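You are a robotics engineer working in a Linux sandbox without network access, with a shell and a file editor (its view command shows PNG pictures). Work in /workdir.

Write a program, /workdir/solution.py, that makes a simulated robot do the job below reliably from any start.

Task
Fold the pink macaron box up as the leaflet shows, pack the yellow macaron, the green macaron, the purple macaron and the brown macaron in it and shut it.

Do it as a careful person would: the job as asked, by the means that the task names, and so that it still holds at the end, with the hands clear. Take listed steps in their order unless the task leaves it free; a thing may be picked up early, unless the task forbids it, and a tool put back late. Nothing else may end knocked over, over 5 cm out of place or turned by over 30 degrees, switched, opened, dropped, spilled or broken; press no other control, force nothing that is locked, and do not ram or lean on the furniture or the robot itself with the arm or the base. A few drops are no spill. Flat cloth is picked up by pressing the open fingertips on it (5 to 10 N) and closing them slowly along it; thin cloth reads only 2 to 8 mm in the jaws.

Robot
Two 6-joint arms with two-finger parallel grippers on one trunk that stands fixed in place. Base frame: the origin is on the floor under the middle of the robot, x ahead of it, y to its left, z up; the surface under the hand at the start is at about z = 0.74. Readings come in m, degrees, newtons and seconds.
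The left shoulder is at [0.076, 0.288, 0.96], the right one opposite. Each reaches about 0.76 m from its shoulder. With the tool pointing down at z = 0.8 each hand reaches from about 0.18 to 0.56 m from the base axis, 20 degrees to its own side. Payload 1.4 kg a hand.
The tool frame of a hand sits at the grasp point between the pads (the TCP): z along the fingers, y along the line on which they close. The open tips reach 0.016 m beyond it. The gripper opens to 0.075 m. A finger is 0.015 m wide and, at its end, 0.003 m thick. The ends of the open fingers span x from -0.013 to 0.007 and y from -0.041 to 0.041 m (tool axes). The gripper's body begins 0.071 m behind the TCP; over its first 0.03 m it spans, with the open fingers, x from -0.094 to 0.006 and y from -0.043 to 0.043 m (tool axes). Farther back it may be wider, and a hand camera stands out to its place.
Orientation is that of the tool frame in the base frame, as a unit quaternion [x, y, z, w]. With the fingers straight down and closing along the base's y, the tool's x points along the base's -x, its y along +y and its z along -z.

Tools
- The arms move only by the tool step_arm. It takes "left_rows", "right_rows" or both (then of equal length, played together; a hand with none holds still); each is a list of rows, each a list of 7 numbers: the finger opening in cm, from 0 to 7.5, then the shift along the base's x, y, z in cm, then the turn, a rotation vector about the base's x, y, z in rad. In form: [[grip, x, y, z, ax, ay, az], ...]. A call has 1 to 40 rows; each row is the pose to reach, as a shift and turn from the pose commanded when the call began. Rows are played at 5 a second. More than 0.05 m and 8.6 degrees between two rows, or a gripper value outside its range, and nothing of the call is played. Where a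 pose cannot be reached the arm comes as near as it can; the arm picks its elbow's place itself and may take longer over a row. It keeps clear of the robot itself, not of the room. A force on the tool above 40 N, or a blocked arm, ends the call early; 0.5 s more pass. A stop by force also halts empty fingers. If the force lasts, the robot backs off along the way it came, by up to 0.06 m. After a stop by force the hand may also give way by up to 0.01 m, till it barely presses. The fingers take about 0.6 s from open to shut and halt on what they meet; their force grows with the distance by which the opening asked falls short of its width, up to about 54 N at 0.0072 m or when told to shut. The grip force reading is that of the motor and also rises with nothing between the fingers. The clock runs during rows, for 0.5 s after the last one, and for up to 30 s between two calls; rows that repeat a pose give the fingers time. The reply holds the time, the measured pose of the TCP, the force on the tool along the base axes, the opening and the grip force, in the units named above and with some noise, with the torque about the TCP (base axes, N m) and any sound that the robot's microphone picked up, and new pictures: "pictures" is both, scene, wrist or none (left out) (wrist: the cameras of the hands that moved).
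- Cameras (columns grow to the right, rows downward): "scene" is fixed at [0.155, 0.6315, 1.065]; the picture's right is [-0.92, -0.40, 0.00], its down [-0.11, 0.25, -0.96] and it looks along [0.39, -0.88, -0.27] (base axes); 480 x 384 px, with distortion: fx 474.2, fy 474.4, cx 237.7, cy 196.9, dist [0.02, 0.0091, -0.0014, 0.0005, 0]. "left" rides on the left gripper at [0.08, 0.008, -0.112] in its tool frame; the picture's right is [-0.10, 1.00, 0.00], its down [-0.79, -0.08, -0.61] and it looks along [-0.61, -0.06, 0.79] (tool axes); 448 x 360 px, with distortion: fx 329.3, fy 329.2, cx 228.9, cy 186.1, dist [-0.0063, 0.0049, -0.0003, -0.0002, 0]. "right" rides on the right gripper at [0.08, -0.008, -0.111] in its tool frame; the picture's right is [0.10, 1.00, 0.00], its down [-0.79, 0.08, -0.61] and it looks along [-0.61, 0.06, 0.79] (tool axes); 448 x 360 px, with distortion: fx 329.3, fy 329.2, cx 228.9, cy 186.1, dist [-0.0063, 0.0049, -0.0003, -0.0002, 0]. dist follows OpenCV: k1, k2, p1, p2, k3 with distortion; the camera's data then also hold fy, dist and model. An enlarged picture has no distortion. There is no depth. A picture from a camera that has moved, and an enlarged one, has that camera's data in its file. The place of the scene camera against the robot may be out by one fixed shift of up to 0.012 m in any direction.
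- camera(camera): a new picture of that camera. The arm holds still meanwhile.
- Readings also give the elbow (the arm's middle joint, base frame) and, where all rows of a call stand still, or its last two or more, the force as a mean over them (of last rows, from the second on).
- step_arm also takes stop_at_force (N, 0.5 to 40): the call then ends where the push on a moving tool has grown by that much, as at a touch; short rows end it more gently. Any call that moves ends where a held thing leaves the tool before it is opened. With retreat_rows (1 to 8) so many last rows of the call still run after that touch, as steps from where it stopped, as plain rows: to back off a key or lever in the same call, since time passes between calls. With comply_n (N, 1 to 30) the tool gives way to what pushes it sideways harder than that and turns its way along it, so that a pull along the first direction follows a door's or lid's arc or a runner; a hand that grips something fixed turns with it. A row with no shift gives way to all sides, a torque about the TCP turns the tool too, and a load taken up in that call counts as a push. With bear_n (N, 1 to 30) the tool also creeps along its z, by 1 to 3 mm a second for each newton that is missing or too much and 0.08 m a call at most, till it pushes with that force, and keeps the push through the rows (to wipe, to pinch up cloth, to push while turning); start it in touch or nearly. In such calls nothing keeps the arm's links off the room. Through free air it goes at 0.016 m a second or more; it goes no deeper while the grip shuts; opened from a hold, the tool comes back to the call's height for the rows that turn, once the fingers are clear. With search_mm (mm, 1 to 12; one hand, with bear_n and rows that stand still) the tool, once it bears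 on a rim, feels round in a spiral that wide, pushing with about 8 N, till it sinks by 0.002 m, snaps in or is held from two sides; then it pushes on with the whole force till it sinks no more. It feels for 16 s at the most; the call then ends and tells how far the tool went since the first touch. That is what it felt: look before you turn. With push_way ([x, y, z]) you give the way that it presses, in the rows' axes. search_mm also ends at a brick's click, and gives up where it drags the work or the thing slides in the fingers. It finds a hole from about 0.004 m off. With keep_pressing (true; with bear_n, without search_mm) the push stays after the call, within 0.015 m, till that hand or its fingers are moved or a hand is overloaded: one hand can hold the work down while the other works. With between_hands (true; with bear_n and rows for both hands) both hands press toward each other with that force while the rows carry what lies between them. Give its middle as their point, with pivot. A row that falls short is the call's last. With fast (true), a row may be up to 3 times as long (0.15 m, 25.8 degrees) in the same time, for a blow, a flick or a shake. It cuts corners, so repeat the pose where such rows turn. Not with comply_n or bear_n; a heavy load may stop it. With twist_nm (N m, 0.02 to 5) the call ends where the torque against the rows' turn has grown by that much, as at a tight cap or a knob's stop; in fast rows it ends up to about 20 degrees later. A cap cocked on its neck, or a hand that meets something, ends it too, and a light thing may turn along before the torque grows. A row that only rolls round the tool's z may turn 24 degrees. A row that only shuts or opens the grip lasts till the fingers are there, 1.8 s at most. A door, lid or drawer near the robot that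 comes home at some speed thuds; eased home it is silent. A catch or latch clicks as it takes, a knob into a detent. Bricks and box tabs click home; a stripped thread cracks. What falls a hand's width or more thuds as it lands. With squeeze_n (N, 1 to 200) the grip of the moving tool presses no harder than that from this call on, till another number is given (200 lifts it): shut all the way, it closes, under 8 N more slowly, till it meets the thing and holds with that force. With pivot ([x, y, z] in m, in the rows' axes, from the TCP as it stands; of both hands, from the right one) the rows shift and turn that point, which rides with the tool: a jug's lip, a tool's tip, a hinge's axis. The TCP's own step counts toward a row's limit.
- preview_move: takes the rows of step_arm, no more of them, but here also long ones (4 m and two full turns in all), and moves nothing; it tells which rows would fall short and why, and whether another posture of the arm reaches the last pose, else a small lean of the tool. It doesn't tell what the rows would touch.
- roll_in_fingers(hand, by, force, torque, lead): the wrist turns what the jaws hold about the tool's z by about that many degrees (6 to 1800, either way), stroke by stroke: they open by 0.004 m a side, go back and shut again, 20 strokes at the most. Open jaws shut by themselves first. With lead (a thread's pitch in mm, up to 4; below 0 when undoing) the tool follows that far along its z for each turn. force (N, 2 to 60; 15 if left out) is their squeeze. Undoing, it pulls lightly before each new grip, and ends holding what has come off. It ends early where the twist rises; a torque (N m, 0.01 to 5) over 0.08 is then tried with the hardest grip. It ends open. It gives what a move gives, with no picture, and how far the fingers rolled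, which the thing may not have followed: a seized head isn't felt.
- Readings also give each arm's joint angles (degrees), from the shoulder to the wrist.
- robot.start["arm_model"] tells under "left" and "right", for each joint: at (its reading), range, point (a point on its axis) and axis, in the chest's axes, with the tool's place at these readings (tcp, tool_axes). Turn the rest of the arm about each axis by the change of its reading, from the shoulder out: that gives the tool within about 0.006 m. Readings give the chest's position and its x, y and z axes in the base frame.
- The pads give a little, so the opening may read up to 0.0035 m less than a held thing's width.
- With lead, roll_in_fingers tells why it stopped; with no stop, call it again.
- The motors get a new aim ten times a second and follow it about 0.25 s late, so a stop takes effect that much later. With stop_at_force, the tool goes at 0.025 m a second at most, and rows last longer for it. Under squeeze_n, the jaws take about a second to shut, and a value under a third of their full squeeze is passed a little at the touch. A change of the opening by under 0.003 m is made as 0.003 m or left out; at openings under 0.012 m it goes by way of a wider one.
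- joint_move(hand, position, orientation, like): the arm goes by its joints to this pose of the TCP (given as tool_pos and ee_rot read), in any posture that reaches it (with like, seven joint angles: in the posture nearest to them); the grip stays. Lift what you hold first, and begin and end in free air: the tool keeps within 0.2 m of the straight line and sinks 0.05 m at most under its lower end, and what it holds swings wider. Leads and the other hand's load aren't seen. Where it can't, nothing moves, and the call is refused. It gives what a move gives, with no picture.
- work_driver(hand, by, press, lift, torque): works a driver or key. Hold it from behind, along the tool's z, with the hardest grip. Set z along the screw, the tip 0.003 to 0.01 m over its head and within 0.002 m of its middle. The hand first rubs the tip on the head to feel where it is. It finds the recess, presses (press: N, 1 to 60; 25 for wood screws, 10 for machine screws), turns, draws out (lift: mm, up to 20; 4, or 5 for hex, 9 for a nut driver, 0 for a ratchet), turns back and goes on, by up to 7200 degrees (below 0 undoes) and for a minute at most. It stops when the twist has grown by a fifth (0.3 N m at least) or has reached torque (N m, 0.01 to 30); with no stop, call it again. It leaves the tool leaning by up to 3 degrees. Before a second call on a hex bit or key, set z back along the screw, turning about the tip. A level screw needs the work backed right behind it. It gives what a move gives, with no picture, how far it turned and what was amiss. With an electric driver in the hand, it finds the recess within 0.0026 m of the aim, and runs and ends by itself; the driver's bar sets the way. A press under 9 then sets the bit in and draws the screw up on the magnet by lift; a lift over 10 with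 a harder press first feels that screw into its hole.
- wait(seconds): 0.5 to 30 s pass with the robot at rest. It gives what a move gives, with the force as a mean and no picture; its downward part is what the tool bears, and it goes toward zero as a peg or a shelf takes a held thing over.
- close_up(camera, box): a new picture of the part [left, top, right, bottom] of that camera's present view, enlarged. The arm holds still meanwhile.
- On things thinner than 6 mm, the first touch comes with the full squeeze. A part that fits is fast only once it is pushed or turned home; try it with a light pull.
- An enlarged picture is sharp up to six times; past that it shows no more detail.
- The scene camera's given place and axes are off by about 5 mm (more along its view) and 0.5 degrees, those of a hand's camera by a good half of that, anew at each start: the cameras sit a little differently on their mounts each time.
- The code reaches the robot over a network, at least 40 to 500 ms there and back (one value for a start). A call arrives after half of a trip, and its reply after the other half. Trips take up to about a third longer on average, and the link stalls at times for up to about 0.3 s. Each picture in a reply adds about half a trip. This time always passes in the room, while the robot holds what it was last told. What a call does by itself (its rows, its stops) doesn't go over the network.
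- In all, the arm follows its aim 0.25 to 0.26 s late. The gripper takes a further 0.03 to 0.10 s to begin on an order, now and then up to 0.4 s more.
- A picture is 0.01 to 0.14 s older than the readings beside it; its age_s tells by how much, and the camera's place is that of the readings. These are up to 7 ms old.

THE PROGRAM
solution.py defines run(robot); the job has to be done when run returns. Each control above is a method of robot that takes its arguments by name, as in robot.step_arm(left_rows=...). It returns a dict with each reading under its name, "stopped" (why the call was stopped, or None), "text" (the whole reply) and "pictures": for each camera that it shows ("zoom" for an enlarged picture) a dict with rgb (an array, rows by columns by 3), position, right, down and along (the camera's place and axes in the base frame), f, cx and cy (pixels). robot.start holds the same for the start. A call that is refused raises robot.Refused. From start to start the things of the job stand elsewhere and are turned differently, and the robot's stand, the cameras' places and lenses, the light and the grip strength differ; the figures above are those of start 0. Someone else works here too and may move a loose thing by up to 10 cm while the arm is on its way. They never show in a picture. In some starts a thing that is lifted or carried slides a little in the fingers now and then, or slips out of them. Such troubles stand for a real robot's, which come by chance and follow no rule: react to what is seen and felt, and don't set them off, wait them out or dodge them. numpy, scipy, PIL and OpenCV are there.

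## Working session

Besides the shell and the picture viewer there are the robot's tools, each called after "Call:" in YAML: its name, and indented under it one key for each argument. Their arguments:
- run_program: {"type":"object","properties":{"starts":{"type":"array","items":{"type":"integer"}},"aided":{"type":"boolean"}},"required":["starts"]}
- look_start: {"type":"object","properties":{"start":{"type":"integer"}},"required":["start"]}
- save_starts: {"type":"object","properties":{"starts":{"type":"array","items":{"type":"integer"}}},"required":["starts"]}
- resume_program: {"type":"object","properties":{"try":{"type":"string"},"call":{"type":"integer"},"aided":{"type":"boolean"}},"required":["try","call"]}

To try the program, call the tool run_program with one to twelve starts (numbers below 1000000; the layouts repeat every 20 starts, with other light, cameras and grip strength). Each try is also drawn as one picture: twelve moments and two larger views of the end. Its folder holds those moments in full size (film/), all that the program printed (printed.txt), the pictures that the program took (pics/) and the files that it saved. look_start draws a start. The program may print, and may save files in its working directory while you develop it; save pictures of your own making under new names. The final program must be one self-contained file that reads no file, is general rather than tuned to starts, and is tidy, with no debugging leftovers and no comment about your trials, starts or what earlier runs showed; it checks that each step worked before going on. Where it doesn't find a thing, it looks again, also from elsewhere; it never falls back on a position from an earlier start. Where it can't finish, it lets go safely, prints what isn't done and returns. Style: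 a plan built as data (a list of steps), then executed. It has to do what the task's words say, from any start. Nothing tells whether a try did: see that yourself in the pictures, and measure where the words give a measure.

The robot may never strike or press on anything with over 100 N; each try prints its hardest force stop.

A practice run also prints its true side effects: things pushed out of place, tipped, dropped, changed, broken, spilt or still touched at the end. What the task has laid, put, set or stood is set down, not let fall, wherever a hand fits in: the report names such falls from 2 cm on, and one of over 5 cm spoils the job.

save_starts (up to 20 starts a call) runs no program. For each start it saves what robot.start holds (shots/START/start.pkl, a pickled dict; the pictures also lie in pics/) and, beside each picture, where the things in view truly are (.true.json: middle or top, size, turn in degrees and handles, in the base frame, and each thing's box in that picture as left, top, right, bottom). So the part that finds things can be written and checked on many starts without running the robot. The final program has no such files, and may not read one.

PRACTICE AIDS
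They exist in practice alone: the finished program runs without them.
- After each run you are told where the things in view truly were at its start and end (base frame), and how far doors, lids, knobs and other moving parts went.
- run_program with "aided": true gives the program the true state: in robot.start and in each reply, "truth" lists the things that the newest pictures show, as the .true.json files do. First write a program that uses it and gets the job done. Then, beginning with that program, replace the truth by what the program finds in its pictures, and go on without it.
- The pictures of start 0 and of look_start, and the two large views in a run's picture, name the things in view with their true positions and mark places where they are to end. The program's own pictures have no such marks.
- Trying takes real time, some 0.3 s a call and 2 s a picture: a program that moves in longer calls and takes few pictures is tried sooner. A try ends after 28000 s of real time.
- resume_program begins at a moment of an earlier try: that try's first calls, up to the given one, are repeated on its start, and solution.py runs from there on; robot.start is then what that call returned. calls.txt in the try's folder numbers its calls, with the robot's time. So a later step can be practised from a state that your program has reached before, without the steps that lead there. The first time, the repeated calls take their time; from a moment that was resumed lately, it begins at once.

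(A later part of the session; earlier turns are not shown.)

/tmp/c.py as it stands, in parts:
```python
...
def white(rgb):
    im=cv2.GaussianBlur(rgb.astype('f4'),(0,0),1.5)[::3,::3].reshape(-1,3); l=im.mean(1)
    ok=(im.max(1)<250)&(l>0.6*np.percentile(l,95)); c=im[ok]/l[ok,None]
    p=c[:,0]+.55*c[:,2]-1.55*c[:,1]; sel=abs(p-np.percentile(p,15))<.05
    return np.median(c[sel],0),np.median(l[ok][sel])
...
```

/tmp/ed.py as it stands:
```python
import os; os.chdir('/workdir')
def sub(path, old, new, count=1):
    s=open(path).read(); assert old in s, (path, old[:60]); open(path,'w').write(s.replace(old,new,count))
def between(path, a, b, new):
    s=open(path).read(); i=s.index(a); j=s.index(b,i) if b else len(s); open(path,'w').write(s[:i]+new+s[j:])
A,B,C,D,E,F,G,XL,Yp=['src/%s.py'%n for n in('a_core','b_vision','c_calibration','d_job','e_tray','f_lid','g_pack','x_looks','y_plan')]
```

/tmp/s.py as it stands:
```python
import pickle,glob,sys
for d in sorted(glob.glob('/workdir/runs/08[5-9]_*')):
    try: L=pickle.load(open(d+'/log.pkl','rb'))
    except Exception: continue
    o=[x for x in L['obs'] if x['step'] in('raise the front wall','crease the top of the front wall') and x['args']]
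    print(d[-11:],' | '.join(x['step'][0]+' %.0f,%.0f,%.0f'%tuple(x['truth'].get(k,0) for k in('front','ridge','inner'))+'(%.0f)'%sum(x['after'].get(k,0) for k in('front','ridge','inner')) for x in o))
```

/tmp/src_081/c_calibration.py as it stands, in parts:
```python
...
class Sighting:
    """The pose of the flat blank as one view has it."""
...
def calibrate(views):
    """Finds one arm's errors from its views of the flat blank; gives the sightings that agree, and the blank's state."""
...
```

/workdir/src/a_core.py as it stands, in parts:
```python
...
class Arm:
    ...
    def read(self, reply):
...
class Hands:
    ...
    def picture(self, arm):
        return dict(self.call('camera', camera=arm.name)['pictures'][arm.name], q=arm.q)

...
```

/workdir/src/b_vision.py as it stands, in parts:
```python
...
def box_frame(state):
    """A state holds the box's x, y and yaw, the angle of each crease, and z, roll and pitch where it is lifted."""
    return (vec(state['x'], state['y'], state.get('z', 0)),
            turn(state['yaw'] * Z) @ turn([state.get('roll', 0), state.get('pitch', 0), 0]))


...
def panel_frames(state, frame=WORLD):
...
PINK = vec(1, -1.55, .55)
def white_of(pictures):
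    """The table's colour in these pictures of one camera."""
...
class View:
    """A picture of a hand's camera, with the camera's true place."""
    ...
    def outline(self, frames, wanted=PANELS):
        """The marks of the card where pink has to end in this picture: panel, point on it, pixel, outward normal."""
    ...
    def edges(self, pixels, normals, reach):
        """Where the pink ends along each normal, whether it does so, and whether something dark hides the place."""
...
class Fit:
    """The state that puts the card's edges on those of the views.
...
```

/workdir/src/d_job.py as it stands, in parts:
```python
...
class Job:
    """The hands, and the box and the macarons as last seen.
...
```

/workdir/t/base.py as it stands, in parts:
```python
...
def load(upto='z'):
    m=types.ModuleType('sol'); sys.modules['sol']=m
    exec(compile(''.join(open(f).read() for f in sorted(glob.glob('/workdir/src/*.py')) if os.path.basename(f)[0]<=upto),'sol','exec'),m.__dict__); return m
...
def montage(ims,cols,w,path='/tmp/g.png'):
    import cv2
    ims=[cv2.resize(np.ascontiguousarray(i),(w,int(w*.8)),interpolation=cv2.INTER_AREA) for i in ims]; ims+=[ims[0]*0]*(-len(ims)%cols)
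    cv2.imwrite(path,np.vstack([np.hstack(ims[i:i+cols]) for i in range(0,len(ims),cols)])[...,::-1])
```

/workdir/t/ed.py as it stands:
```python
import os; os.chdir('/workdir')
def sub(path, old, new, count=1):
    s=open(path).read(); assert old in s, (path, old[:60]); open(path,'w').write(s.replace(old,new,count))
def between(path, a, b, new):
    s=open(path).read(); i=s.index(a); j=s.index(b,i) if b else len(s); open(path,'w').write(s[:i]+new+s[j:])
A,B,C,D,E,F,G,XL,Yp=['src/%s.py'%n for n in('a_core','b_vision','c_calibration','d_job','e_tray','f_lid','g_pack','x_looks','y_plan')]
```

```bash
cd /workdir; cat src/b_vision.py
```

```text
# ---------------------------------------------------------------- the card

class Panel:
    """A flat part of the card, with the crease that joins it to its parent."""

    def __init__(self, parent, crease, outward, corners, cut):
        self.parent, self.crease, self.axis = parent, vec(*crease, 1.5), vec(outward[1], -outward[0], 0)
        self.corners = np.c_[np.array(corners, float), np.full(len(corners), 1.5)]
        sides = np.roll(self.corners, -1, 0) - self.corners
        lengths = np.linalg.norm(sides, axis=1)
        self.normals = cross(sides, Z) / lengths[:, None]
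        self.normals *= np.sign(self.normals[0] @ (self.corners[0] - self.corners.mean(0)))
        self.reach = (self.normals * self.corners).sum(1)
        marks = [(i, along) for i, length in enumerate(lengths) if length > 9
                 for along in np.linspace(3, length - 3, max(2, int(length / 4))) / length]
        self.marks = np.array([self.corners[i] + along * sides[i] for i, along in marks])
        self.mark_normals = self.normals[[i for i, _ in marks]]
        self.mark_cut = np.array([cut[i] == 'x' for i, _ in marks])


def card_panels():
    """The blank; 'x' marks an edge that is cut, '-' one that is creased."""
    def band(width, v, end_width, end_v):
        return [(-width, v), (width, v), (end_width, end_v), (-end_width, end_v)]
    panels = {
        'floor': Panel(None, (0, 0), (0, 1), band(71.5, -76.5, 71.5, 76.5), '----'),
        'front': Panel('floor', (0, 76.5), (0, 1), band(71.5, 76.5, 71.5, 124.6), '-x-x'),
        'ridge': Panel('front', (0, 124.6), (0, 1), band(68, 124.6, 68, 131.4), '----'),
        'inner': Panel('ridge', (0, 131.4), (0, 1), band(68, 131.4, 64.5, 176), '-x-x'),
        'back': Panel('floor', (0, -76.5), (0, -1), band(71.5, -76.5, 71.5, -124.7), '-x-x'),
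        'lid': Panel('back', (0, -124.7), (0, -1), band(67.3, -124.7, 67.3, -267.8), '----'),
        'flap': Panel('lid', (0, -267.8), (0, -1), band(61.5, -267.8, 50.5, -307.5), '-xxx')}
    for side, s in (('far', 1), ('near', -1)):
        def flipped(corners, t=1):
            return [(s * u, t * v) for u, v in corners]
        panels[side] = Panel('floor', (s * 71.5, 0), (s, 0),
                             flipped([(71.5, -73), (119.5, -73), (119.5, 73), (71.5, 73)]), '-x--')
        for end, t in (('front', 1), ('back', -1)):
            panels[f'{side} {end} ear'] = Panel(side, (0, t * 73), (0, t), flipped(
                [(74.5, 73), (118, 73), (118, 113), (107, 131), (74.5, 131)], t), '-xxxx')
        panels[f'{side} wing'] = Panel('lid', (s * 67.2, 0), (s, 0), flipped(
            [(67.3, -132.5), (79, -137.5), (90, -147), (99, -160), (106, -175), (106, -246), (67.3, -262)]), 'xxxxxx-')
        panels[f'{side} tab'] = Panel('inner', (0, 176), (0, 1), flipped(
            [(22, 176), (55, 176), (54, 179), (23, 179)]), '--x-')
    return panels


PANELS = card_panels()


def box_frame(state):
    """A state holds the box's x, y and yaw, the angle of each crease, and z, roll and pitch where it is lifted."""
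    return (vec(state['x'], state['y'], state.get('z', 0)),
            turn(state['yaw'] * Z) @ turn([state.get('roll', 0), state.get('pitch', 0), 0]))


def on_table(state):
    return {key: value for key, value in state.items() if key not in ('z', 'roll', 'pitch')}


def panel_frames(state, frame=WORLD):
    frames = {None: frame}
    for name, panel in PANELS.items():
        frames[name] = frames[panel.parent]
        if state.get(name):
            frames[name] = compose(frames[name], about(panel.crease, turn(state[name] * panel.axis)))
    del frames[None]
    return frames


# ---------------------------------------------------------------- seeing

PINK = vec(1, -1.55, .55)


def white_of(pictures):
    """The table's colour in these pictures of one camera."""
    pixels = np.vstack([cv2.GaussianBlur(p['rgb'].astype('f4'), (0, 0), 1.5)[::4, ::4].reshape(-1, 3) for p in pictures])
    light = pixels.mean(1)
    bright = (pixels.max(1) < 250) & (light > .6 * np.percentile(light, 95))
    colours = pixels[bright] / light[bright, None]
    pink = colours @ PINK
    return np.median(colours[abs(pink - np.percentile(pink, 15)) < .05], 0)


class View:
    """A picture of a hand's camera, with the camera's true place."""
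    SHRINK = 4

    def __init__(self, arm, picture):
        self.arm, self.picture = arm, picture
        self.q = arm.chain.solve(*compose(camera_frame(picture), inverse(arm.mount)), picture['q'])
        self.torques = arm.chain.gravity(self.q)
        self.renew()
        rgb = cv2.GaussianBlur(picture['rgb'].astype('f4'), (0, 0), .6) / arm.white
        self.light, self.pink = rgb.mean(2), rgb @ PINK
        smooth = cv2.GaussianBlur(rgb, (0, 0), .9)
        self.colour = smooth / (smooth.mean(2, keepdims=True) + 5)
        red, green, blue = self.colour.transpose(2, 0, 1)
        self.card = (self.colour @ PINK > .2) & (red > blue + .08) & (blue > green - .06)
        self.level = np.percentile(np.where(self.card, self.light / .7, self.light), 88)
        self.dark = (self.light < .42 * self.level) & ~self.card
        votes = np.where(self.card, 1, np.where(self.dark, 0, -1)).astype('f4')
        self.votes = cv2.resize(votes, None, fx=1 / self.SHRINK, fy=1 / self.SHRINK, interpolation=cv2.INTER_AREA)

    def renew(self):
        self.camera = self.camera_with(self.arm.errors)

    def camera_with(self, errors):
        return compose(self.arm.tool(self.q, errors, self.torques), self.arm.lens(errors))

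    def pixels(self, points):
        """Pixels of points given in the camera's frame."""
        lens = self.picture
        flat = np.clip(points[..., :2] / np.maximum(points[..., 2:], 10), -3, 3)
        x, y = flat[..., 0], flat[..., 1]
        k1, k2, p1, p2, _ = lens.get('dist', np.zeros(5))
        r = np.minimum(x * x + y * y, 1.5)
        gain = 1 + r * (k1 + r * k2)
        return np.stack([lens['cx'] + lens['f'] * (x * gain + 2 * p1 * x * y + p2 * (r + 2 * x * x)),
                         lens['cy'] + lens.get('fy', lens['f']) * (y * gain + p1 * (r + 2 * y * y) + 2 * p2 * x * y)], -1)

    def project(self, points):
        return self.pixels((points - self.camera[0]) @ self.camera[1])

    def ground(self, pixels, height):
        """The points at this height that the pixels show."""
        lens = self.picture
        rays = np.c_[(pixels - (lens['cx'], lens['cy'])) / lens['f'], np.ones(len(pixels))] @ self.camera[1].T
        return self.camera[0] + rays * (height - self.camera[0][2]) / rays[:, 2:]

    def cover(self, corners):
        """A small mask of the card, from the corners of all its panels in the world."""
        points = np.round(((self.project(corners) + .5) / self.SHRINK - .5) * 8).astype('i4')
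        mask = np.zeros(self.votes.shape, 'u1')
        for polygon in CORNER_SLICES:
            cv2.fillConvexPoly(mask, points[polygon], 1, shift=3)
        return mask

    def outline(self, frames, wanted=PANELS):
        """The marks of the card where pink has to end in this picture: panel, point on it, pixel, outward normal."""
        eye = self.camera[0]
        names, local, points, outward, beyond, bare = [], [], [], [], [], []
        for name in wanted:
            panel, (origin, axes) = PANELS[name], frames[name]
            marks = panel.marks + 1.5 * np.sign((eye - origin) @ axes[:, 2] - 1.5) * Z
            world, normals = marks @ axes.T + origin, panel.mark_normals @ axes.T
            here = self.project(world)
            along = self.project(world + cross(normals, axes[:, 2])) - here
            across = along[:, ::-1] * (1, -1) / (np.linalg.norm(along, axis=1)[:, None] + 1e-9)
            spread = ((self.project(world + normals) - here) * across).sum(1)
            across *= np.sign(spread)[:, None]
            edge = ((self.project((2 * panel.marks - marks) @ axes.T + origin) - here) * across).sum(1)
            keep = (abs(spread) > .2) & ((world - eye) @ self.camera[1][:, 2] > 30)
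            names += [name] * keep.sum()
            local.append(marks[keep])
            points.append(world[keep])
            outward.append(across[keep])
            beyond.append((here + 4 * across)[keep])
            bare.append((panel.mark_cut & (edge > 2))[keep])
        names, (local, points, outward, beyond, bare) = np.array(names), map(np.concatenate, (local, points, outward, beyond, bare))
        pixels = self.project(points)
        rays = np.c_[(beyond - (self.picture['cx'], self.picture['cy'])) / self.picture['f'], np.ones(len(beyond))] @ self.camera[1].T
        keep = ((pixels > 3) & (pixels < vec(*self.light.shape[::-1]) - 4)).all(1)
        for name, (origin, axes) in frames.items():
            panel, start = PANELS[name], (eye - origin) @ axes
            for towards, margin in ((points - eye, 1.5), (rays, .5)):
                towards = towards @ axes
                share = (1.5 - start[2]) / (towards[:, 2] + 1e-9)
                hit = (share > 0) & ((start + towards * share[:, None]) @ panel.normals.T < panel.reach + margin).all(1)
                keep &= ~(hit & (names != name) & (share < .985 if margin > 1 else ~bare))
        return names[keep], local[keep], pixels[keep], outward[keep]

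    def edges(self, pixels, normals, reach):
        """Where the pink ends along each normal, whether it does so, and whether something dark hides the place."""
        steps = np.arange(-reach - 3, reach + 3.01, .5)
        line = pixels[:, None] + normals[:, None] * steps[:, None]
        pink, light, card, dark = (map_coordinates(image, [line[..., 1], line[..., 0]], order=1, mode='nearest')
                                   for image in (self.pink, self.light, self.card * 1., self.dark * 1.))
        drop = (pink[:, 3:-9] - pink[:, 9:-3]) * card[:, 1:-11]
        best = np.argmax(drop * (1 - .4 * abs(steps[6:-6]) / reach), 1)
        window = np.arange(len(pixels))[:, None], best[:, None] + np.arange(13)
        high, low = pink[window][:, :4].mean(1), pink[window][:, 8:].min(1)
        share = np.clip((pink[window][:, 2:11] - low[:, None]) / np.maximum(high - low, 1)[:, None], 0, 1)
        offsets = steps[best + 2] + (np.minimum.accumulate(share, 1).sum(1) - .5) * .5
        found = (high > 8) & (low < .5 * high) & (card[window][:, 1] > .5) & (light[window][:, 9:].max(1) > .7 * light[window][:, 1])
        middle = len(steps) // 2
        return pixels + normals * offsets[:, None], found, dark[:, middle + 2:middle + 7].min(1) > .5


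CORNER_ENDS = np.cumsum([0] + [len(panel.corners) for panel in PANELS.values()])
CORNER_SLICES = [slice(a, b) for a, b in zip(CORNER_ENDS, CORNER_ENDS[1:])]


def corners_of(state):
    """The corners of all panels in the box's frame."""
    return np.vstack([PANELS[name].corners @ axes.T + origin for name, (origin, axes) in panel_frames(state).items()])


def overlap(views, state, corners=None):
    """How well the card in this state covers the pink of the views, and nothing else."""
    origin, axes = box_frame(state)
    corners = (corners_of(state) if corners is None else corners) @ axes.T + origin
    return sum(float((view.cover(corners) * view.votes).sum()) for view in views)


def search(views, state, reach, swing):
    """The place within reach and swing of the state's at which the card covers the pink best."""
    corners = corners_of(state)
    for step, turn_step, count, turn_count in ((20, 9, round(reach / 20), round(swing / 9)), (8, 4, 2, 2), (3, 1.5, 2, 2)):
        span, turns = range(-count, count + 1), range(-turn_count, turn_count + 1)
        state = max((dict(state, x=state['x'] + i * step, y=state['y'] + j * step, yaw=state['yaw'] + k * turn_step)
                     for i in span for j in span for k in turns), key=lambda s: overlap(views, s, corners))
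    return state


class Fit:
    """The state that puts the card's edges on those of the views.

    `spreads` names the parts of the state that may change, and by about how much.
    `matched` gives for each panel how many of its marks lie on an edge, and how many ought to.
    """

    def __init__(self, views, state, spreads, reaches=(10, 5, 3)):
        keys, scale = list(spreads), vec(*spreads.values())
        first, change = vec(*(state.get(key, 0) for key in keys)), np.zeros(len(keys))
        shown = [name for name in PANELS if 'front ear' not in name or state.get('inner', 0) < 80]

        def state_at(change):
            return dict(state, **dict(zip(keys, first + change * scale)))

        def misses(change):
            now = state_at(change)
            frames = panel_frames(now, box_frame(now))
            return np.concatenate([((view.project(local @ frames[name][1].T + frames[name][0]) - edges) * normals).sum(1)
                                   for view, name, local, edges, normals in pairs] + [change])

        for reach in reaches:
            pairs, self.matched = [], {name: np.zeros(2) for name in PANELS}
            frames = panel_frames(state_at(change), box_frame(state_at(change)))
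            for view in views:
                names, local, pixels, normals = view.outline(frames, shown)
                edges, found, hidden = view.edges(pixels, normals, reach)
                close = found & (np.linalg.norm(edges - pixels, axis=1) < 2)
                for name in np.unique(names):
                    own = names == name
                    self.matched[name] += (own & close).sum(), (own & (close | ~hidden)).sum()
                    pairs.append((view, name, local[own & found], edges[own & found], normals[own & found]))
            soft = max(.6, reach / 5)
            for _ in range(3):
                miss = misses(change)
                jacobian = np.transpose([misses(change + 1e-3 * step) - miss for step in np.eye(len(keys))]) / 1e-3
                weights = np.r_[1 / (1 + (miss[:-len(keys)] / soft) ** 2) / 3, np.ones(len(keys))]
                self.information = jacobian.T @ (jacobian * weights[:, None])
                change = change - np.linalg.solve(self.information, jacobian.T @ (miss * weights))
        self.state = state_at(change)
        self.doubt = dict(zip(keys, np.sqrt(np.diag(np.linalg.inv(self.information))) * scale))
        self.information = (self.information - np.eye(len(keys))) / np.outer(scale, scale)
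        self.count, expected = sum(self.matched.values())
        self.share = self.count / max(expected, 1)


def grid(ranges, step=5):
    """All ways in which creases can stand within their ranges."""
    return [dict(zip(ranges, angles)) for angles in product(*(range(low, high + 1, step) for low, high in ranges.values()))]


def scan(views, state, choices):
    """The state with that choice of crease angles which suits the views best."""
    moved = []
    for name, panel in PANELS.items():
        moved += [name] * (name in choices[0] or panel.parent in moved)

    def score(trial):
        total = overlap(views, trial) / 4
        for view in views:
            names, _, pixels, normals = view.outline(panel_frames(trial, box_frame(trial)), moved)
            edges, found, hidden = view.edges(pixels, normals, 3)
            total += np.where(found, 1 - np.linalg.norm(edges - pixels, axis=1) / 4, -.3 * ~hidden).sum()
        return total
    return max((dict(state, **choice) for choice in choices), key=score)


# ---------------------------------------------------------------- the macarons

MACARON_HUES = dict(yellow=(37, 68), green=(68, 140), purple=(-140, -55), brown=(3, 37))
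MACARON_SHAPE = np.array([(radius * np.cos(a), radius * np.sin(a), z) for a in np.linspace(0, 2 * np.pi, 16, endpoint=False)
                          for radius, z in ((19, 0), (23, 4), (23, 18), (14, 23))])
PLATE_TOP = 6.


def find_macarons(view, colour, height=PLATE_TOP):
    """Where macarons of this colour stand at this height in the view: a list of (score, place), the best first."""
    red, green, blue = (view.colour / (view.colour.mean(2, keepdims=True) + 1e-3)).transpose(2, 0, 1)
    tint = 2 * red - green - blue + 3 ** .5 * 1j * (green - blue)
    hue, (low, high) = np.angle(tint, True), MACARON_HUES[colour]
    own = (low < hue) & (hue < high) & (abs(tint) > .3) & (view.light > .13 * view.level)
    own = cv2.morphologyEx(cv2.medianBlur(own.astype('u1'), 5), cv2.MORPH_CLOSE, np.ones((5, 5)))

    def score(place):
        inside = np.zeros(own.shape, 'u1')
        cv2.fillConvexPoly(inside, cv2.convexHull((view.project(MACARON_SHAPE + place) * 8).astype('i4')), 1, shift=3)
        around = cv2.dilate(inside, np.ones((13, 13))) > inside
        inside = inside > 0
        return (own[inside].sum() - 1. * (inside & (own == 0) & ~view.dark).sum() - own[around].sum()) / max(inside.sum(), 300)

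    found = []
    _, _, sizes, centres = cv2.connectedComponentsWithStats(own)
    for size, centre in zip(sizes[1:, 4], centres[1:]):
        place = view.ground(centre[None], height + 12)[0] - 12 * Z
        depth = (place - view.camera[0]) @ view.camera[1][:, 2]
        if 80 < depth < 600 and 450 < size * (depth / view.picture['f']) ** 2 < 2800:
            for step in (5, 5, 2, 2, 1):
                place = max((place + step * vec(i, j, 0) for i in (0, -1, 1) for j in (0, -1, 1)), key=score)
            found.append((score(place), place))
    return sorted((entry for entry in found if entry[0] > .45), key=lambda entry: -entry[0])
```

```bash
cd /workdir; cat t/ob.py; ls t; ls runs/093_start62/pics | head -30; cat t/harness.py 2>/dev/null | head -120
```

```text
"ob.py RUN:idx[:scan expr] .. : redo observations offline, draw to /tmp/g.png"
from base import *
import cv2,time
S=load(); ims=[]; cache={}
fi=S.Fit.__init__; last=[None]
def f(self,*a,**k): fi(self,*a,**k); last[0]=self
S.Fit.__init__=f
def draw(v,state):
    im=v.picture['rgb'].copy(); names,local,px,nm=v.outline(S.panel_frames(state,S.box_frame(state))); ed,found,hid=v.edges(px,nm,3)
    im=cv2.resize(im,None,fx=2,fy=2)
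    for p,f,h in zip(px,found,hid): cv2.circle(im,tuple(np.round(p*2+.5).astype(int).tolist()),1,(0,255,0) if f else (0,0,255) if h else (255,0,0),-1)
    return im
def setup(run):
    if run not in cache: cache[run]=pickle.load(open(f'/workdir/runs/{run}/log.pkl','rb'))
    D=cache[run]; job=S.Job(types.SimpleNamespace(start=D['start']))
    for a in job.arms: vars(a).update(D['arms'][a.name])
    return D,job
if __name__=='__main__':
  for arg in sys.argv[1:]:
    run,i,*ex=arg.split(':',2); D,job=setup(run); o=D['obs'][int(i)]; job.box=dict(o['before']); job.fixed=list(S.TRAY) if job.box.get('front')==90 and job.box.get('far')==90 else ()
    P={D['pics'][k]['arm']:D['pics'][k] for k in o['pics']}; arms=[a for a in job.arms if a.name in P]; job.hands.look=lambda a:S.View(a,P[a.name]); t=time.time()
    try: job.observe(arms,*(eval(ex[0],vars(S)) if ex else o['args']))
    except S.Trouble as e: print(e)
    F=last[0]; print(arg[:20],F.count,'%.2f'%F.share,' '.join('%s=%.0f(%.0f)'%(k,v,o['truth'].get(k,0)) for k,v in F.state.items() if k not in job.fixed),'%.1fs'%(time.time()-t),'\n   ',' '.join('%s %d/%d'%(k,*m) for k,m in F.matched.items() if m[1]))
    ims+=[draw(job.hands.look(a),F.state) for a in arms]
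  montage(ims,min(len(ims),3),560 if len(ims)>2 else 760)
base.py
cal.py
col.py
collect.py
design.py
dry.py
dry_extra.py
ed.py
harness.py
hold.py
hold2.py
ld2.py
lf
lg
lookdesign.py
mk.py
ob.py
room.py
sheet.py
tr
xlim.py
000_left.json
000_left.png
000_right.json
000_right.png
000_scene.json
000_scene.png
004_left.json
004_left.png
007_left.json
007_left.png
009_left.json
009_left.png
012_left.json
012_left.png
014_left.json
014_left.png
016_left.json
016_left.png
019_left.json
019_left.png
021_left.json
021_left.png
023_left.json
023_left.png
026_left.json
026_left.png
032_left.json
032_left.png
034_left.json
034_left.png


# ======== dev harness
import pickle as _pk, copy as _copy, time as _time, traceback as _tb
np.set_printoptions(precision=1,suppress=True,linewidth=200)
class _D: n=0; shown={}; r=None; truth={}; fresh=set(); pics=[]; obs=[]; states={}; out=None; job=None; macs=[]; film=[]; t=0
_TN={'left side':'far','right side':'near','left front ear':'far front ear','right front ear':'near front ear','left back ear':'far back ear','right back ear':'near back ear','front wall':'front','wall top':'ridge','inner wall':'inner','back wall':'back','lid':'lid','lid flap':'flap','left lid wing':'far wing','right lid wing':'near wing'}
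def _ab(k): return ''.join(w[0] for w in k.split()) if ' ' in k else k[:3]
def _log(*a): print(_D.n,*a,file=_D.out,flush=True)
def _truth(r):
    if r.get('truth') is None: return
    _D.macs=[np.array(t['centre'])*1000-[0,0,740] for t in r['truth'] if t['name']=='macaron']
    for t in r['truth']:
        k=t['name'].replace('pink macaron box','').strip()
        if k in _TN: _D.truth[_TN[k]]=t['now']; _D.fresh.add(_TN[k])
        if t['name']=='pink macaron box': _D.truth.update(x=t['centre'][0]*1000,y=t['centre'][1]*1000,yaw=t['yaw']%360-180,tilt=t['tilt']); _D.fresh|={'x','y','yaw'}
def _tr(full=1): return ' '.join('%s%s%.0f'%(_ab(k),'=' if k in _D.fresh else '~',v) for k,v in _D.truth.items() if abs(v)>.6 and (full or abs(v-_D.shown.get(k,0))>.5))
_call=Hands.call
def _spy(self,control,**kw):
    r=_call(self,control,**kw); _D.n+=1; _D.t=r.get('t',_D.t); _D.r=r if 'left_force' in r else _D.r
    if r.get('pictures'): _truth(r)
    ex=[l for l in r['text'].split('\n') if l and not l.startswith(('t:','left_','right_','chest','left joints','right joints','stops so far'))]
    if ex and control not in('camera','close_up'): _log('   !',' | '.join(ex)[:300])
    return r
Hands.call=_spy
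def _film(hands):
    c=hands.scene; f=hands.left.frame; d=(f[0]+f[1]@vec(*FILM[1])+[0,0,740])/1000-c['position']; z=d@c['along']; u=c['cx']+c['f']*(d@c['right'])/z; v=c['cy']+c['f']*(d@c['down'])/z
    w=min(480,FILM[2]/1000*c['f']/z); h=w*.8; u=np.clip(u,w/2,480-w/2); v=np.clip(v,h/2,384-h/2); _D.fresh=set()
    if FILM[0]=='scene': p=hands.call('close_up',camera='scene',box=[int(x) for x in(u-w/2,v-h/2,u+w/2,v+h/2)])['pictures']['zoom']
    else: p=hands.call('camera',camera=FILM[0])['pictures'][FILM[0]]
    _D.film.append((_D.n,cv2.resize(p['rgb'],(480,384),interpolation=cv2.INTER_AREA))); _log('   film',len(_D.film)-1,_tr(0)); _D.shown=dict(_D.truth)
_mv=Hands.move_both
def _move(self,stops,**kw):
    import sys; f=sys._getframe(1)
    while f.f_code.co_name in('move','move_both','hover'): f=f.f_back
    try: _mv(self,stops,**kw)
    finally:
        for a in stops:
            p,at=a.felt(); _log('  ',f.f_code.co_name,a.name[0],'aim',a.aimed(),'off',(at if a.push.any() else a.at())-a.aimed(),'felt',p.round(),'ff',a.push+0,'w%.1f g%.0f T%.1f'%(a.width,_D.r[a.name+'_grasp_force'],a.torques()[1]))
    if FILM and f.f_code.co_name in FILM[3]: _film(self)
Hands.move_both=_move
_pic=Hands.picture
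def _picture(self,arm):
    p=_pic(self,arm); _D.pics.append(dict(p,arm=arm.name,n=_D.n)); return p
Hands.picture=_picture
_obs=Job.observe
_fi=Fit.__init__
def _fit(self,*a,**k): _fi(self,*a,**k); _D.fit=self
Fit.__init__=_fit
def _observe(self,arms,*a,**kw):
    _D.fresh=set(); before=dict(self.box); k=len(_D.pics); fit=None; t=_time.process_time()
    try: return _obs(self,arms,*a,**kw)
    finally:
        fit=_D.fit; _D.obs.append(dict(n=_D.n,pics=list(range(k,len(_D.pics))),before=before,args=a,kw=kw,after=dict(self.box),truth=dict(_D.truth),fresh=set(_D.fresh),step=_D.step))
        _log('OBS',len(_D.obs)-1,fit and '%d %.2f'%(fit.count,fit.share),' '.join('%s=%.0f%s'%(_ab(k),v,'(%.0f)'%_D.truth[k] if k in _D.fresh else '') for k,v in self.box.items() if k in('x','y','yaw') or abs(v-before.get(k,0))>2.5 or k in _D.fresh and abs(_D.truth[k]-v)>2.5),'%.0fs'%(_time.process_time()-t))
        if TRUST:
            self.believe(**{k:v for k,v in _D.truth.items() if k in _D.fresh and k in PANELS and (k in self.box or abs(v)>2)})
Job.observe=_observe
_fm=find_macarons
def find_macarons(view,colour,*a):
    r=_fm(view,colour,*a)
    if r and _D.job.box: _log('   mac',colour,*['%.2f %s'%(s,p[:2]) for s,p in r[:2]],'true',min(_D.macs,key=lambda m:np.linalg.norm(m-r[0][1]),default=None))
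    return r
_AK=('errors','mount','white','aim','sent','way','push','grip','tip','frame','sure')
def _stash(job,i):
    d={k:v for k,v in vars(job).items() if k not in('hands','left','right','arms','move','move_both','holder','loaded','packer')}
    _D.states[i]=_copy.deepcopy(dict(n=_D.n,i=i,job=d,holder=job.holder and job.holder.name,arms={a.name:dict({k:getattr(a,k) for k in _AK},chain=vars(a.chain)) for a in job.arms},truth=_D.truth,scene=job.hands.scene,heard=job.hands.heard))
def _restore(job,st):
    vars(job).update(st['job']); _D.n=st['n']; _D.truth=st['truth']; job.hands.scene=st['scene']; job.hands.heard=st.get('heard','click')
    for a in job.arms: d=dict(st['arms'][a.name]); vars(a.chain).update(d.pop('chain')); vars(a).update(dict({'sure':True},**d)); a.read(job.hands.robot.start0)
    job.holder={a.name:a for a in job.arms}.get(st['holder'])
    if job.row is None and job.macarons: job.row=np.median(list(job.macarons.values()),0)
_wd=withdraw
def withdraw(job):
    import sys; _log('TROUBLE',sys.exc_info()[1]); _wd(job)
def run(robot):
    _D.out=open('log.txt','w'); st=_pk.loads(STATE) if STATE else None; first=0
    class P:
        def __getattr__(s,k): return getattr(robot,k)
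    r=P(); r.start0=robot.start
    if st: r.start=dict(START0)
    job=_D.job=Job(r); job.hands.scene={k:v for k,v in r.start['pictures']['scene'].items() if k!='rgb'}; _truth(robot.start)
    if st: _restore(job,st); first=st['i']
    plan=build_plan(); res=[]
    try:
        for i,step in list(enumerate(plan))[first:LAST]:
            _stash(job,i); _D.step=step.name; _log('==',i,step.name,'t=%.0f'%_D.t); tries=[0]
            def action(*a,step=step): tries[0]+=1; _log('-- try',tries[0]); return step.act(*a)
            ok=perform(job,step._replace(act=action)); res.append('%d%s'%(i,'' if tries[0]<2 else 'x%d'%tries[0]))
            if not ok: print('FAILED',i,step.name); break
        else: _stash(job,i+1)
    except Exception: print(_tb.format_exc()[-700:])
    finally:
        print(' '.join(r for r in res if 'x' in r),'|',_tr()); _log('END',_tr())
        _pk.dump(dict(pics=_D.pics,obs=_D.obs,film=_D.film,start={k:v for k,v in r.start.items()},arms={a.name:{k:getattr(a,k) for k in _AK} for a in job.arms}),open('log.pkl','wb')); _pk.dump(_D.states,open('states.pkl','wb'))
```

```bash
cd /workdir/t; cat > cal2.py <<'E'
"cal2.py RUN [n] : redo the survey offline"
from base import *
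import time,cv2
S=load(); 
run=sys.argv[1]; D=pickle.load(open(f'/workdir/runs/{run}/log.pkl','rb'))
job=S.Job(types.SimpleNamespace(start=D['start']))
off=int(sys.argv[2]) if len(sys.argv)>2 else 0
P=D['pics'][off:off+10]; print([p['arm'] for p in D['pics'][:60:10]])
a=job.left if P[0]['arm']=='left' else job.right
a.white=S.white_of(P[:5]); print(a.white.round(2).tolist())
views=[S.View(a,p) for p in P]
si=S.Sighting.__init__; fi=S.Fit.__init__; last=[None]
def f(self,*a,**k): fi(self,*a,**k); last[0]=self
S.Fit.__init__=f
fits={}
def g(self,view,state,reach):
    si(self,view,state,reach); F=last[0]; fits[views.index(view)]=F; print('  view',views.index(view),reach,F.count,'%.2f'%F.share,self.good,np.array([F.state[k] for k in S.POSE_SPREADS]))
S.Sighting.__init__=g
ad=S.adjust
def adj(s,st):
    r=ad(s,st); print('     adjust',np.array(list(r[0].values())),r[1]); return r
S.adjust=adj
ag,state=S.calibrate(views); print(len(ag),state,a.errors)
def draw(v,state):
    im=v.picture['rgb'].copy(); names,local,px,nm=v.outline(S.panel_frames(state,S.box_frame(state))); ed,found,hid=v.edges(px,nm,3)
    for p,f,h in zip(px,found,hid): cv2.circle(im,tuple(np.round(p).astype(int).tolist()),1,(0,255,0) if f else (0,0,255) if h else (255,0,0),-1)
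    return im
montage([draw(v,fits[i].state) for i,v in enumerate(views)],4,400)
E
python3 cal2.py 093_start62
```

```text
['left', 'left', 'left']
[1.0700000524520874, 1.0, 0.9300000071525574]
  view 0 40 192.0 0.80 True [333.6  -7.4   5.4  -1.7   1.3   8.6]
     adjust [339.5   1.    8.5] [0.1 0. ]
  view 1 40 4.0 0.02 False [398.7 -61.4  -0.2  -0.   -0.    5.6]
  view 2 40 25.0 0.14 False [402.1  43.2   5.    6.3  -9.2  34.4]
  view 3 40 113.0 0.46 False [339.2  -2.4   0.4  -0.9  -0.7   8.4]
  view 4 40 68.0 0.59 True [335.3   0.2   0.8   0.3  -0.1   8. ]
     adjust [331.9  -0.9   7.1] [0.2 0.4 0.5]
  view 5 40 16.0 0.08 False [273.5  55.5   5.   -0.6  -1.7   9. ]
  view 6 40 83.0 0.42 False [338.8  18.1  10.8   2.2  -3.    3.8]
  view 7 40 106.0 0.48 False [333.7   1.4  -1.6   0.3  -0.5   7. ]
  view 8 40 88.0 0.72 True [333.2  -1.1  -3.1   0.8   0.8   6.4]
     adjust [332.5  -0.1   7. ] [0.2 0.5 0.4 0.7]
  view 9 40 17.0 0.13 False [296.   -6.4  -2.1  -0.5  -0.5   7. ]
  view 0 0 193.0 0.80 True [332.3  -0.4  -0.6  -0.1  -0.3   7.1]
  view 1 0 28.0 0.12 False [329.3   0.1  -0.    0.4  -0.2   6.4]
  view 2 0 52.0 0.21 False [328.9  -0.3  -5.3  -1.4   0.    6.8]
  view 3 0 112.0 0.46 False [331.5  -1.2  -1.7  -0.5  -0.7   7. ]
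  view 4 0 69.0 0.59 True [331.7   0.3   0.1  -0.   -0.3   6.8]
  view 5 0 45.0 0.18 False [335.4  -4.   -1.4   0.3   0.8   7.1]
  view 6 0 93.0 0.45 False [335.5   9.5   8.3   1.6  -2.    5.3]
  view 7 0 106.0 0.48 False [334.3   2.2  -2.    0.3  -0.9   6.9]
  view 8 0 91.0 0.73 True [331.5   0.3  -1.6   0.8   0.5   6.5]
  view 9 0 53.0 0.40 False [331.8  -1.7  -5.3  -0.2  -0.7   7. ]
     adjust [332.5  -0.2   7. ] [0.2 0.5 0.4 0.7]
4 {'x': np.float64(332.5012351853308), 'y': np.float64(-0.18354376090547322), 'yaw': np.float64(6.99376808497175)} [ 0.   0.2  1.4 -1.7  1.3 -1.6 -0.   0.   0.   0.9  1.3 -0.   0.  -0.   4.8  0.1 -0.7 -0.  -1.8  1.1  0.6  0.4  0.2  0.2]
```

View /tmp/g.png

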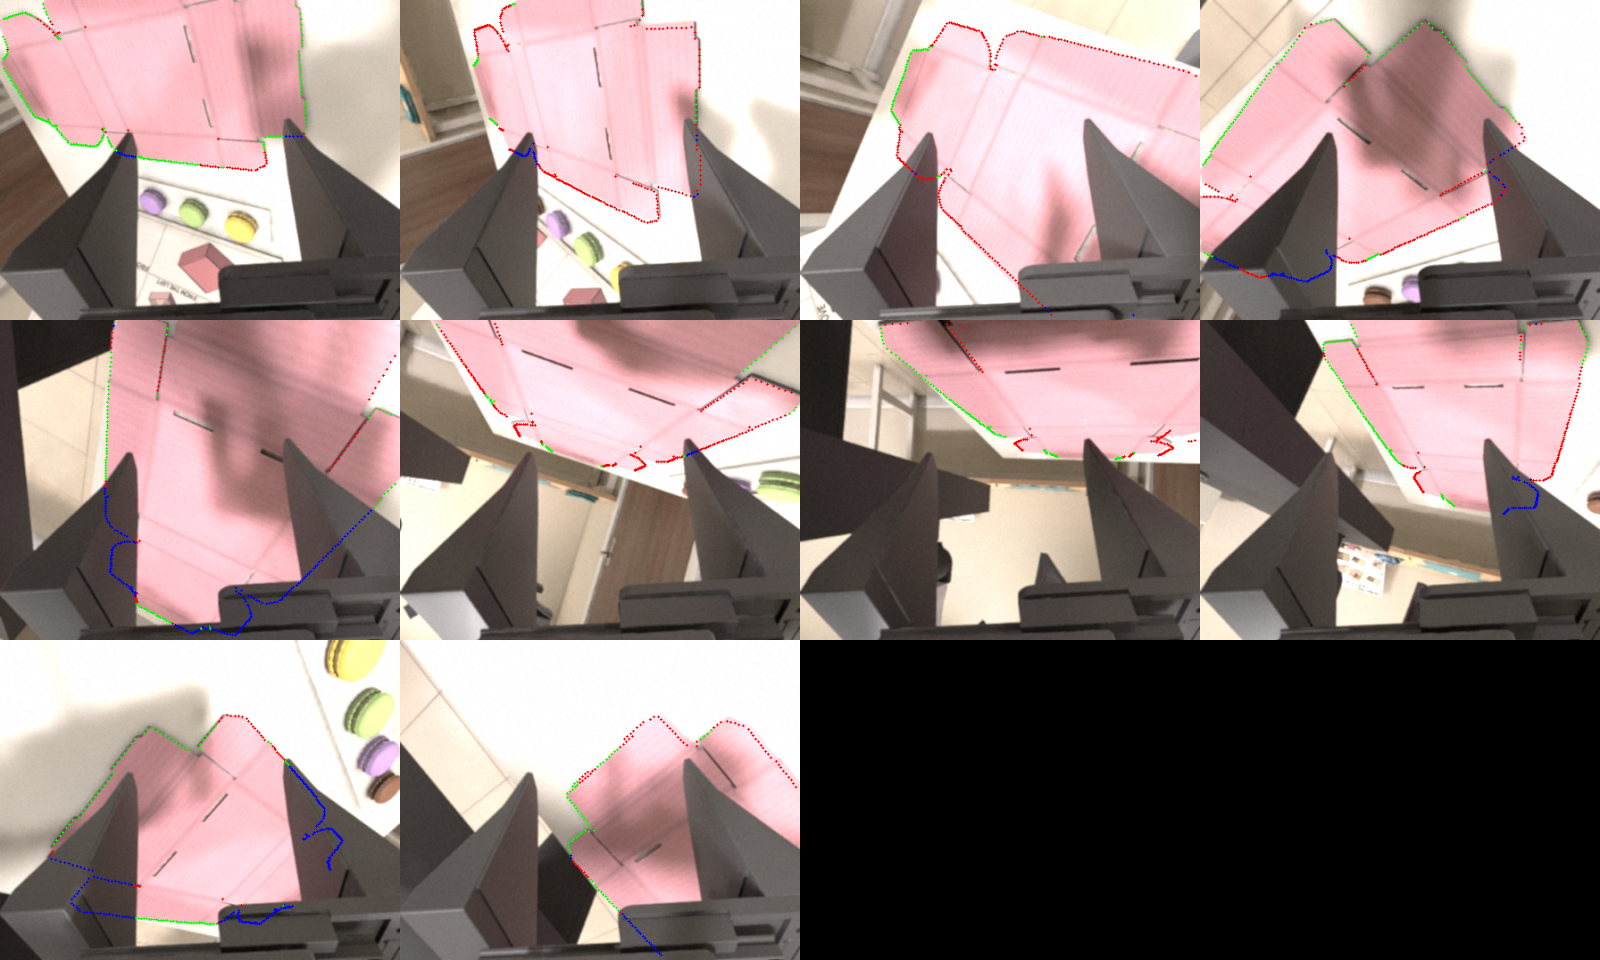

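```bash
cd /workdir/t; cat > px.py <<'E'
from base import *
import cv2
S=load()
D=pickle.load(open(f'/workdir/runs/093_start62/log.pkl','rb'))
P=D['pics']
for i,pts in ((1,[(180,100),(150,60),(250,200),(300,50),(380,50),(400,140)]),(2,[(250,170),(330,120),(150,130),(200,60),(300,20),(200,280)]),(0,[(250,50),(200,150),(420,100),(300,50)]),(9,[(280,120),(350,130),(100,30)])):
    im=cv2.blur(P[i]['rgb'].astype('f4'),(5,5))
    print(i,[(p,im[p[1],p[0]].round().astype(int).tolist()) for p in pts])
# brightness over all runs
import re
for f in sorted(glob.glob('/workdir/runs/0[89]*_start*/log.pkl')):
    try: D=pickle.load(open(f,'rb'))
    except Exception: continue
    if len(D['pics'])<10 or D['pics'][0]['n']>6: continue
    out=[]
    for h in('left','right'):
        Q=[p for p in D['pics'] if p['arm']==h][:10]
        if not Q: continue
        sat=np.mean([(p['rgb'][...,0]>=253).mean() for p in Q]); sat3=np.mean([(p['rgb'].min(2)>=250).mean() for p in Q])
        out.append('%s %.2f %.2f %s'%(h,sat,sat3,np.round(D['arms'][h]['white'],2).tolist() if 0 else ''))
    print(f.split('/')[3],*out)
E
python3 px.py
```

```text
1 [((180, 100), [255, 234, 245]), ((150, 60), [255, 234, 245]), ((250, 200), [237, 184, 191]), ((300, 50), [254, 209, 217]), ((380, 50), [255, 255, 255]), ((400, 140), [247, 233, 216])]
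2 [((250, 170), [255, 241, 252]), ((330, 120), [255, 221, 232]), ((150, 130), [255, 223, 231]), ((200, 60), [254, 232, 243]), ((300, 20), [255, 247, 218]), ((200, 280), [253, 230, 233])]
0 [((250, 50), [255, 189, 196]), ((200, 150), [247, 178, 184]), ((420, 100), [210, 198, 183]), ((300, 50), [212, 148, 153])]
9 [((280, 120), [255, 229, 239]), ((350, 130), [180, 130, 131]), ((100, 30), [255, 255, 255])]
081_start42 left 0.00 0.00  right 0.00 0.00 
081_start43 left 0.00 0.00  right 0.00 0.00 
081_start48 left 0.00 0.00  right 0.00 0.00 
083_start40 left 0.00 0.00  right 0.00 0.00 
083_start42 left 0.00 0.00  right 0.00 0.00 
083_start43 left 0.00 0.00  right 0.00 0.00 
083_start44 left 0.00 0.00  right 0.00 0.00 
083_start47 left 0.00 0.00  right 0.00 0.00 
083_start48 left 0.00 0.00  right 0.00 0.00 
085_start42 left 0.00 0.00  right 0.00 0.00 
085_start45 left 0.00 0.00  right 0.00 0.00 
085_start46 left 0.00 0.00  right 0.00 0.00 
085_start47 left 0.00 0.00  right 0.00 0.00 
085_start50 left 0.00 0.00  right 0.00 0.00 
085_start51 left 0.00 0.00  right 0.00 0.00 
087_start40 left 0.00 0.00  right 0.00 0.00 
087_start43 left 0.00 0.00  right 0.00 0.00 
087_start44 left 0.00 0.00  right 0.00 0.00 
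087_start48 left 0.00 0.00  right 0.00 0.00 
087_start49 left 0.00 0.00  right 0.00 0.00 
087_start52 left 0.00 0.00  right 0.00 0.00 
088_start53 left 0.00 0.00  right 0.00 0.00 
088_start54 left 0.00 0.00  right 0.01 0.00 
088_start55 left 0.02 0.00  right 0.08 0.00 
088_start57 left 0.00 0.00  right 0.00 0.00 
088_start58 left 0.00 0.00  right 0.00 0.00 
088_start59 left 0.00 0.00  right 0.00 0.00 
089_start41 left 0.00 0.00  right 0.00 0.00 
089_start52 left 0.00 0.00  right 0.00 0.00 
089_start56 left 0.00 0.00  right 0.05 0.00 
089_start59 left 0.00 0.00  right 0.00 0.00 
092_start56 left 0.00 0.00  right 0.05 0.00 
092_start60 left 0.00 0.00  right 0.00 0.00 
092_start61 left 0.00 0.00  right 0.00 0.00 
092_start72 left 0.00 0.00  right 0.00 0.00 
092_start76 left 0.01 0.00  right 0.02 0.02 
092_start78 left 0.01 0.00  right 0.05 0.01 
093_start62 left 0.34 0.12 
093_start63 left 0.01 0.00  right 0.00 0.00 
093_start64 left 0.00 0.00  right 0.15 0.02 
093_start65 left 0.00 0.00  right 0.11 0.00 
093_start66 left 0.00 0.00  right 0.00 0.00 
093_start67 left 0.03 0.01  right 0.00 0.00 
093_start68 left 0.00 0.00  right 0.00 0.00 
093_start69 left 0.02 0.00  right 0.00 0.00 
093_start70 left 0.00 0.00  right 0.00 0.00 
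093_start71 left 0.01 0.00  right 0.00 0.00 
093_start73 left 0.00 0.00  right 0.00 0.00 
093_start74 left 0.00 0.00  right 0.08 0.00 
```

```bash
cd /workdir/t; cp -r ../src /tmp/src_before; cat > /tmp/e1.py <<'E'
exec(open('/workdir/t/ed.py').read())
sub(B,'''class View:
    """A picture''','''def balanced(rgb, white):
    """Colours as they would be with a white table; a channel that has run over is made good from the others."""
    over = rgb.transpose(2, 0, 1) > 252
    red, green, blue = channels = (rgb / white).astype('f4').transpose(2, 0, 1)
    green = np.where(over[1], channels.max(0), green)
    blue = np.where(over[2], np.max([blue, green, green + (red - green) / 2], 0), blue)
    red = np.where(over[0], np.max([red, green, green + (blue - green) * 2], 0), red)
    return np.dstack([red, green, blue])


class View:
    """A picture''')
sub(B,'''        rgb = cv2.GaussianBlur(picture['rgb'].astype('f4'), (0, 0), .6) / arm.white
''','''        rgb = cv2.GaussianBlur(balanced(picture['rgb'], arm.white), (0, 0), .6)
''')
sub(B,'''        red, green, blue = self.colour.transpose(2, 0, 1)
        self.card = (self.colour @ PINK > .2) & (red > blue + .08) & (blue > green - .06)
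''','''        unglared = smooth / (np.minimum(smooth.mean(2, keepdims=True), 190) + 5)
        red, green, blue = unglared.transpose(2, 0, 1)
        self.card = (unglared @ PINK > .2) & (red > blue + .08) & (blue > green - .06)
''')
E
python3 /tmp/e1.py; python3 cal2.py 093_start62 | tail -13
```

```text
     adjust [333.8  -1.3   7. ] [0.5 1.3 1.2 1.  1.5 1.1 2.  0.3 0.6 1.3 1.1]
  view 0 0 228.0 0.95 True [332.4  -0.6   1.8   0.1  -0.4   7.5]
  view 1 0 194.0 0.86 True [333.7  -2.9  -0.8  -0.1  -0.3   7.1]
  view 2 0 200.0 0.83 True [332.9  -2.3  -1.7  -0.3  -0.4   7.2]
  view 3 0 191.0 0.82 True [333.5  -1.9  -1.4  -0.2  -0.7   7. ]
  view 4 0 79.0 0.69 True [332.6  -0.8   0.8  -0.   -0.3   6.6]
  view 5 0 177.0 0.71 True [335.9  -2.8  -0.5   0.2   0.5   6.8]
  view 6 0 146.0 0.71 True [334.4  -0.4   0.4   0.    0.2   6.9]
  view 7 0 179.0 0.83 True [334.   -0.5   0.    0.    0.    6.9]
  view 8 0 109.0 0.89 True [332.9  -2.3  -1.9  -0.1   0.8   6.5]
  view 9 0 106.0 0.88 True [333.9  -0.9  -5.1   2.1   1.3   6.7]
     adjust [333.8  -1.3   7. ] [0.5 1.3 1.2 1.1 1.5 1.1 2.  0.3 0.7 1.4 1. ]
11 {'x': np.float64(333.82105033791805), 'y': np.float64(-1.2891545606027894), 'yaw': np.float64(6.96644726499229)} [-0.   0.7 -0.2  0.3  1.2 -1.7  0.  -0.   0.1  0.9  1.   0.   0.  -0.  -1.2  0.1 -1.2  0.  -1.9  0.4  1.3  0.   0.2  0.2]
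```

Call:
save_starts:
  starts: [1000,1001,1002,1003,1004,1005,1006,1007,1008,1009,1010,1011,1012,1013,1014,1015,1016,1017,1018,1019]

```text
shots/1000: start.pkl, pics/000_scene.true.json, pics/000_right.true.json, pics/000_left.true.json
shots/1001: start.pkl, pics/000_scene.true.json, pics/000_right.true.json, pics/000_left.true.json
shots/1002: start.pkl, pics/000_scene.true.json, pics/000_right.true.json, pics/000_left.true.json
shots/1003: start.pkl, pics/000_scene.true.json, pics/000_right.true.json, pics/000_left.true.json
shots/1004: start.pkl, pics/000_scene.true.json, pics/000_right.true.json, pics/000_left.true.json
shots/1005: start.pkl, pics/000_scene.true.json, pics/000_right.true.json, pics/000_left.true.json
shots/1006: start.pkl, pics/000_scene.true.json, pics/000_right.true.json, pics/000_left.true.json
shots/1007: start.pkl, pics/000_scene.true.json, pics/000_right.true.json, pics/000_left.true.json
shots/1008: start.pkl, pics/000_scene.true.json, pics/000_right.true.json, pics/000_left.true.json
shots/1009: start.pkl, pics/000_scene.true.json, pics/000_right.true.json, pics/000_left.true.json
shots/1010: start.pkl, pics/000_scene.true.json, pics/000_right.true.json, pics/000_left.true.json
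shots/1011: start.pkl, pics/000_scene.true.json, pics/000_right.true.json, pics/000_left.true.json
shots/1012: start.pkl, pics/000_scene.true.json, pics/000_right.true.json, pics/000_left.true.json
shots/1013: start.pkl, pics/000_scene.true.json, pics/000_right.true.json, pics/000_left.true.json
shots/1014: start.pkl, pics/000_scene.true.json, pics/000_right.true.json, pics/000_left.true.json
shots/1015: start.pkl, pics/000_scene.true.json, pics/000_right.true.json, pics/000_left.true.json
shots/1016: start.pkl, pics/000_scene.true.json, pics/000_right.true.json, pics/000_left.true.json
shots/1017: start.pkl, pics/000_scene.true.json, pics/000_right.true.json, pics/000_left.true.json
shots/1018: start.pkl, pics/000_scene.true.json, pics/000_right.true.json, pics/000_left.true.json
shots/1019: start.pkl, pics/000_scene.true.json, pics/000_right.true.json, pics/000_left.true.json
```

Call:
save_starts:
  starts: [1020,1021,1022,1023,1024,1025,1026,1027,1028,1029,1030,1031,1032,1033,1034,1035,1036,1037,1038,1039]

```text
shots/1020: start.pkl, pics/000_scene.true.json, pics/000_right.true.json, pics/000_left.true.json
shots/1021: start.pkl, pics/000_scene.true.json, pics/000_right.true.json, pics/000_left.true.json
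shots/1022: start.pkl, pics/000_scene.true.json, pics/000_right.true.json, pics/000_left.true.json
shots/1023: start.pkl, pics/000_scene.true.json, pics/000_right.true.json, pics/000_left.true.json
shots/1024: start.pkl, pics/000_scene.true.json, pics/000_right.true.json, pics/000_left.true.json
shots/1025: start.pkl, pics/000_scene.true.json, pics/000_right.true.json, pics/000_left.true.json
shots/1026: start.pkl, pics/000_scene.true.json, pics/000_right.true.json, pics/000_left.true.json
shots/1027: start.pkl, pics/000_scene.true.json, pics/000_right.true.json, pics/000_left.true.json
shots/1028: start.pkl, pics/000_scene.true.json, pics/000_right.true.json, pics/000_left.true.json
shots/1029: start.pkl, pics/000_scene.true.json, pics/000_right.true.json, pics/000_left.true.json
shots/1030: start.pkl, pics/000_scene.true.json, pics/000_right.true.json, pics/000_left.true.json
shots/1031: start.pkl, pics/000_scene.true.json, pics/000_right.true.json, pics/000_left.true.json
shots/1032: start.pkl, pics/000_scene.true.json, pics/000_right.true.json, pics/000_left.true.json
shots/1033: start.pkl, pics/000_scene.true.json, pics/000_right.true.json, pics/000_left.true.json
shots/1034: start.pkl, pics/000_scene.true.json, pics/000_right.true.json, pics/000_left.true.json
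shots/1035: start.pkl, pics/000_scene.true.json, pics/000_right.true.json, pics/000_left.true.json
shots/1036: start.pkl, pics/000_scene.true.json, pics/000_right.true.json, pics/000_left.true.json
shots/1037: start.pkl, pics/000_scene.true.json, pics/000_right.true.json, pics/000_left.true.json
shots/1038: start.pkl, pics/000_scene.true.json, pics/000_right.true.json, pics/000_left.true.json
shots/1039: start.pkl, pics/000_scene.true.json, pics/000_right.true.json, pics/000_left.true.json
```

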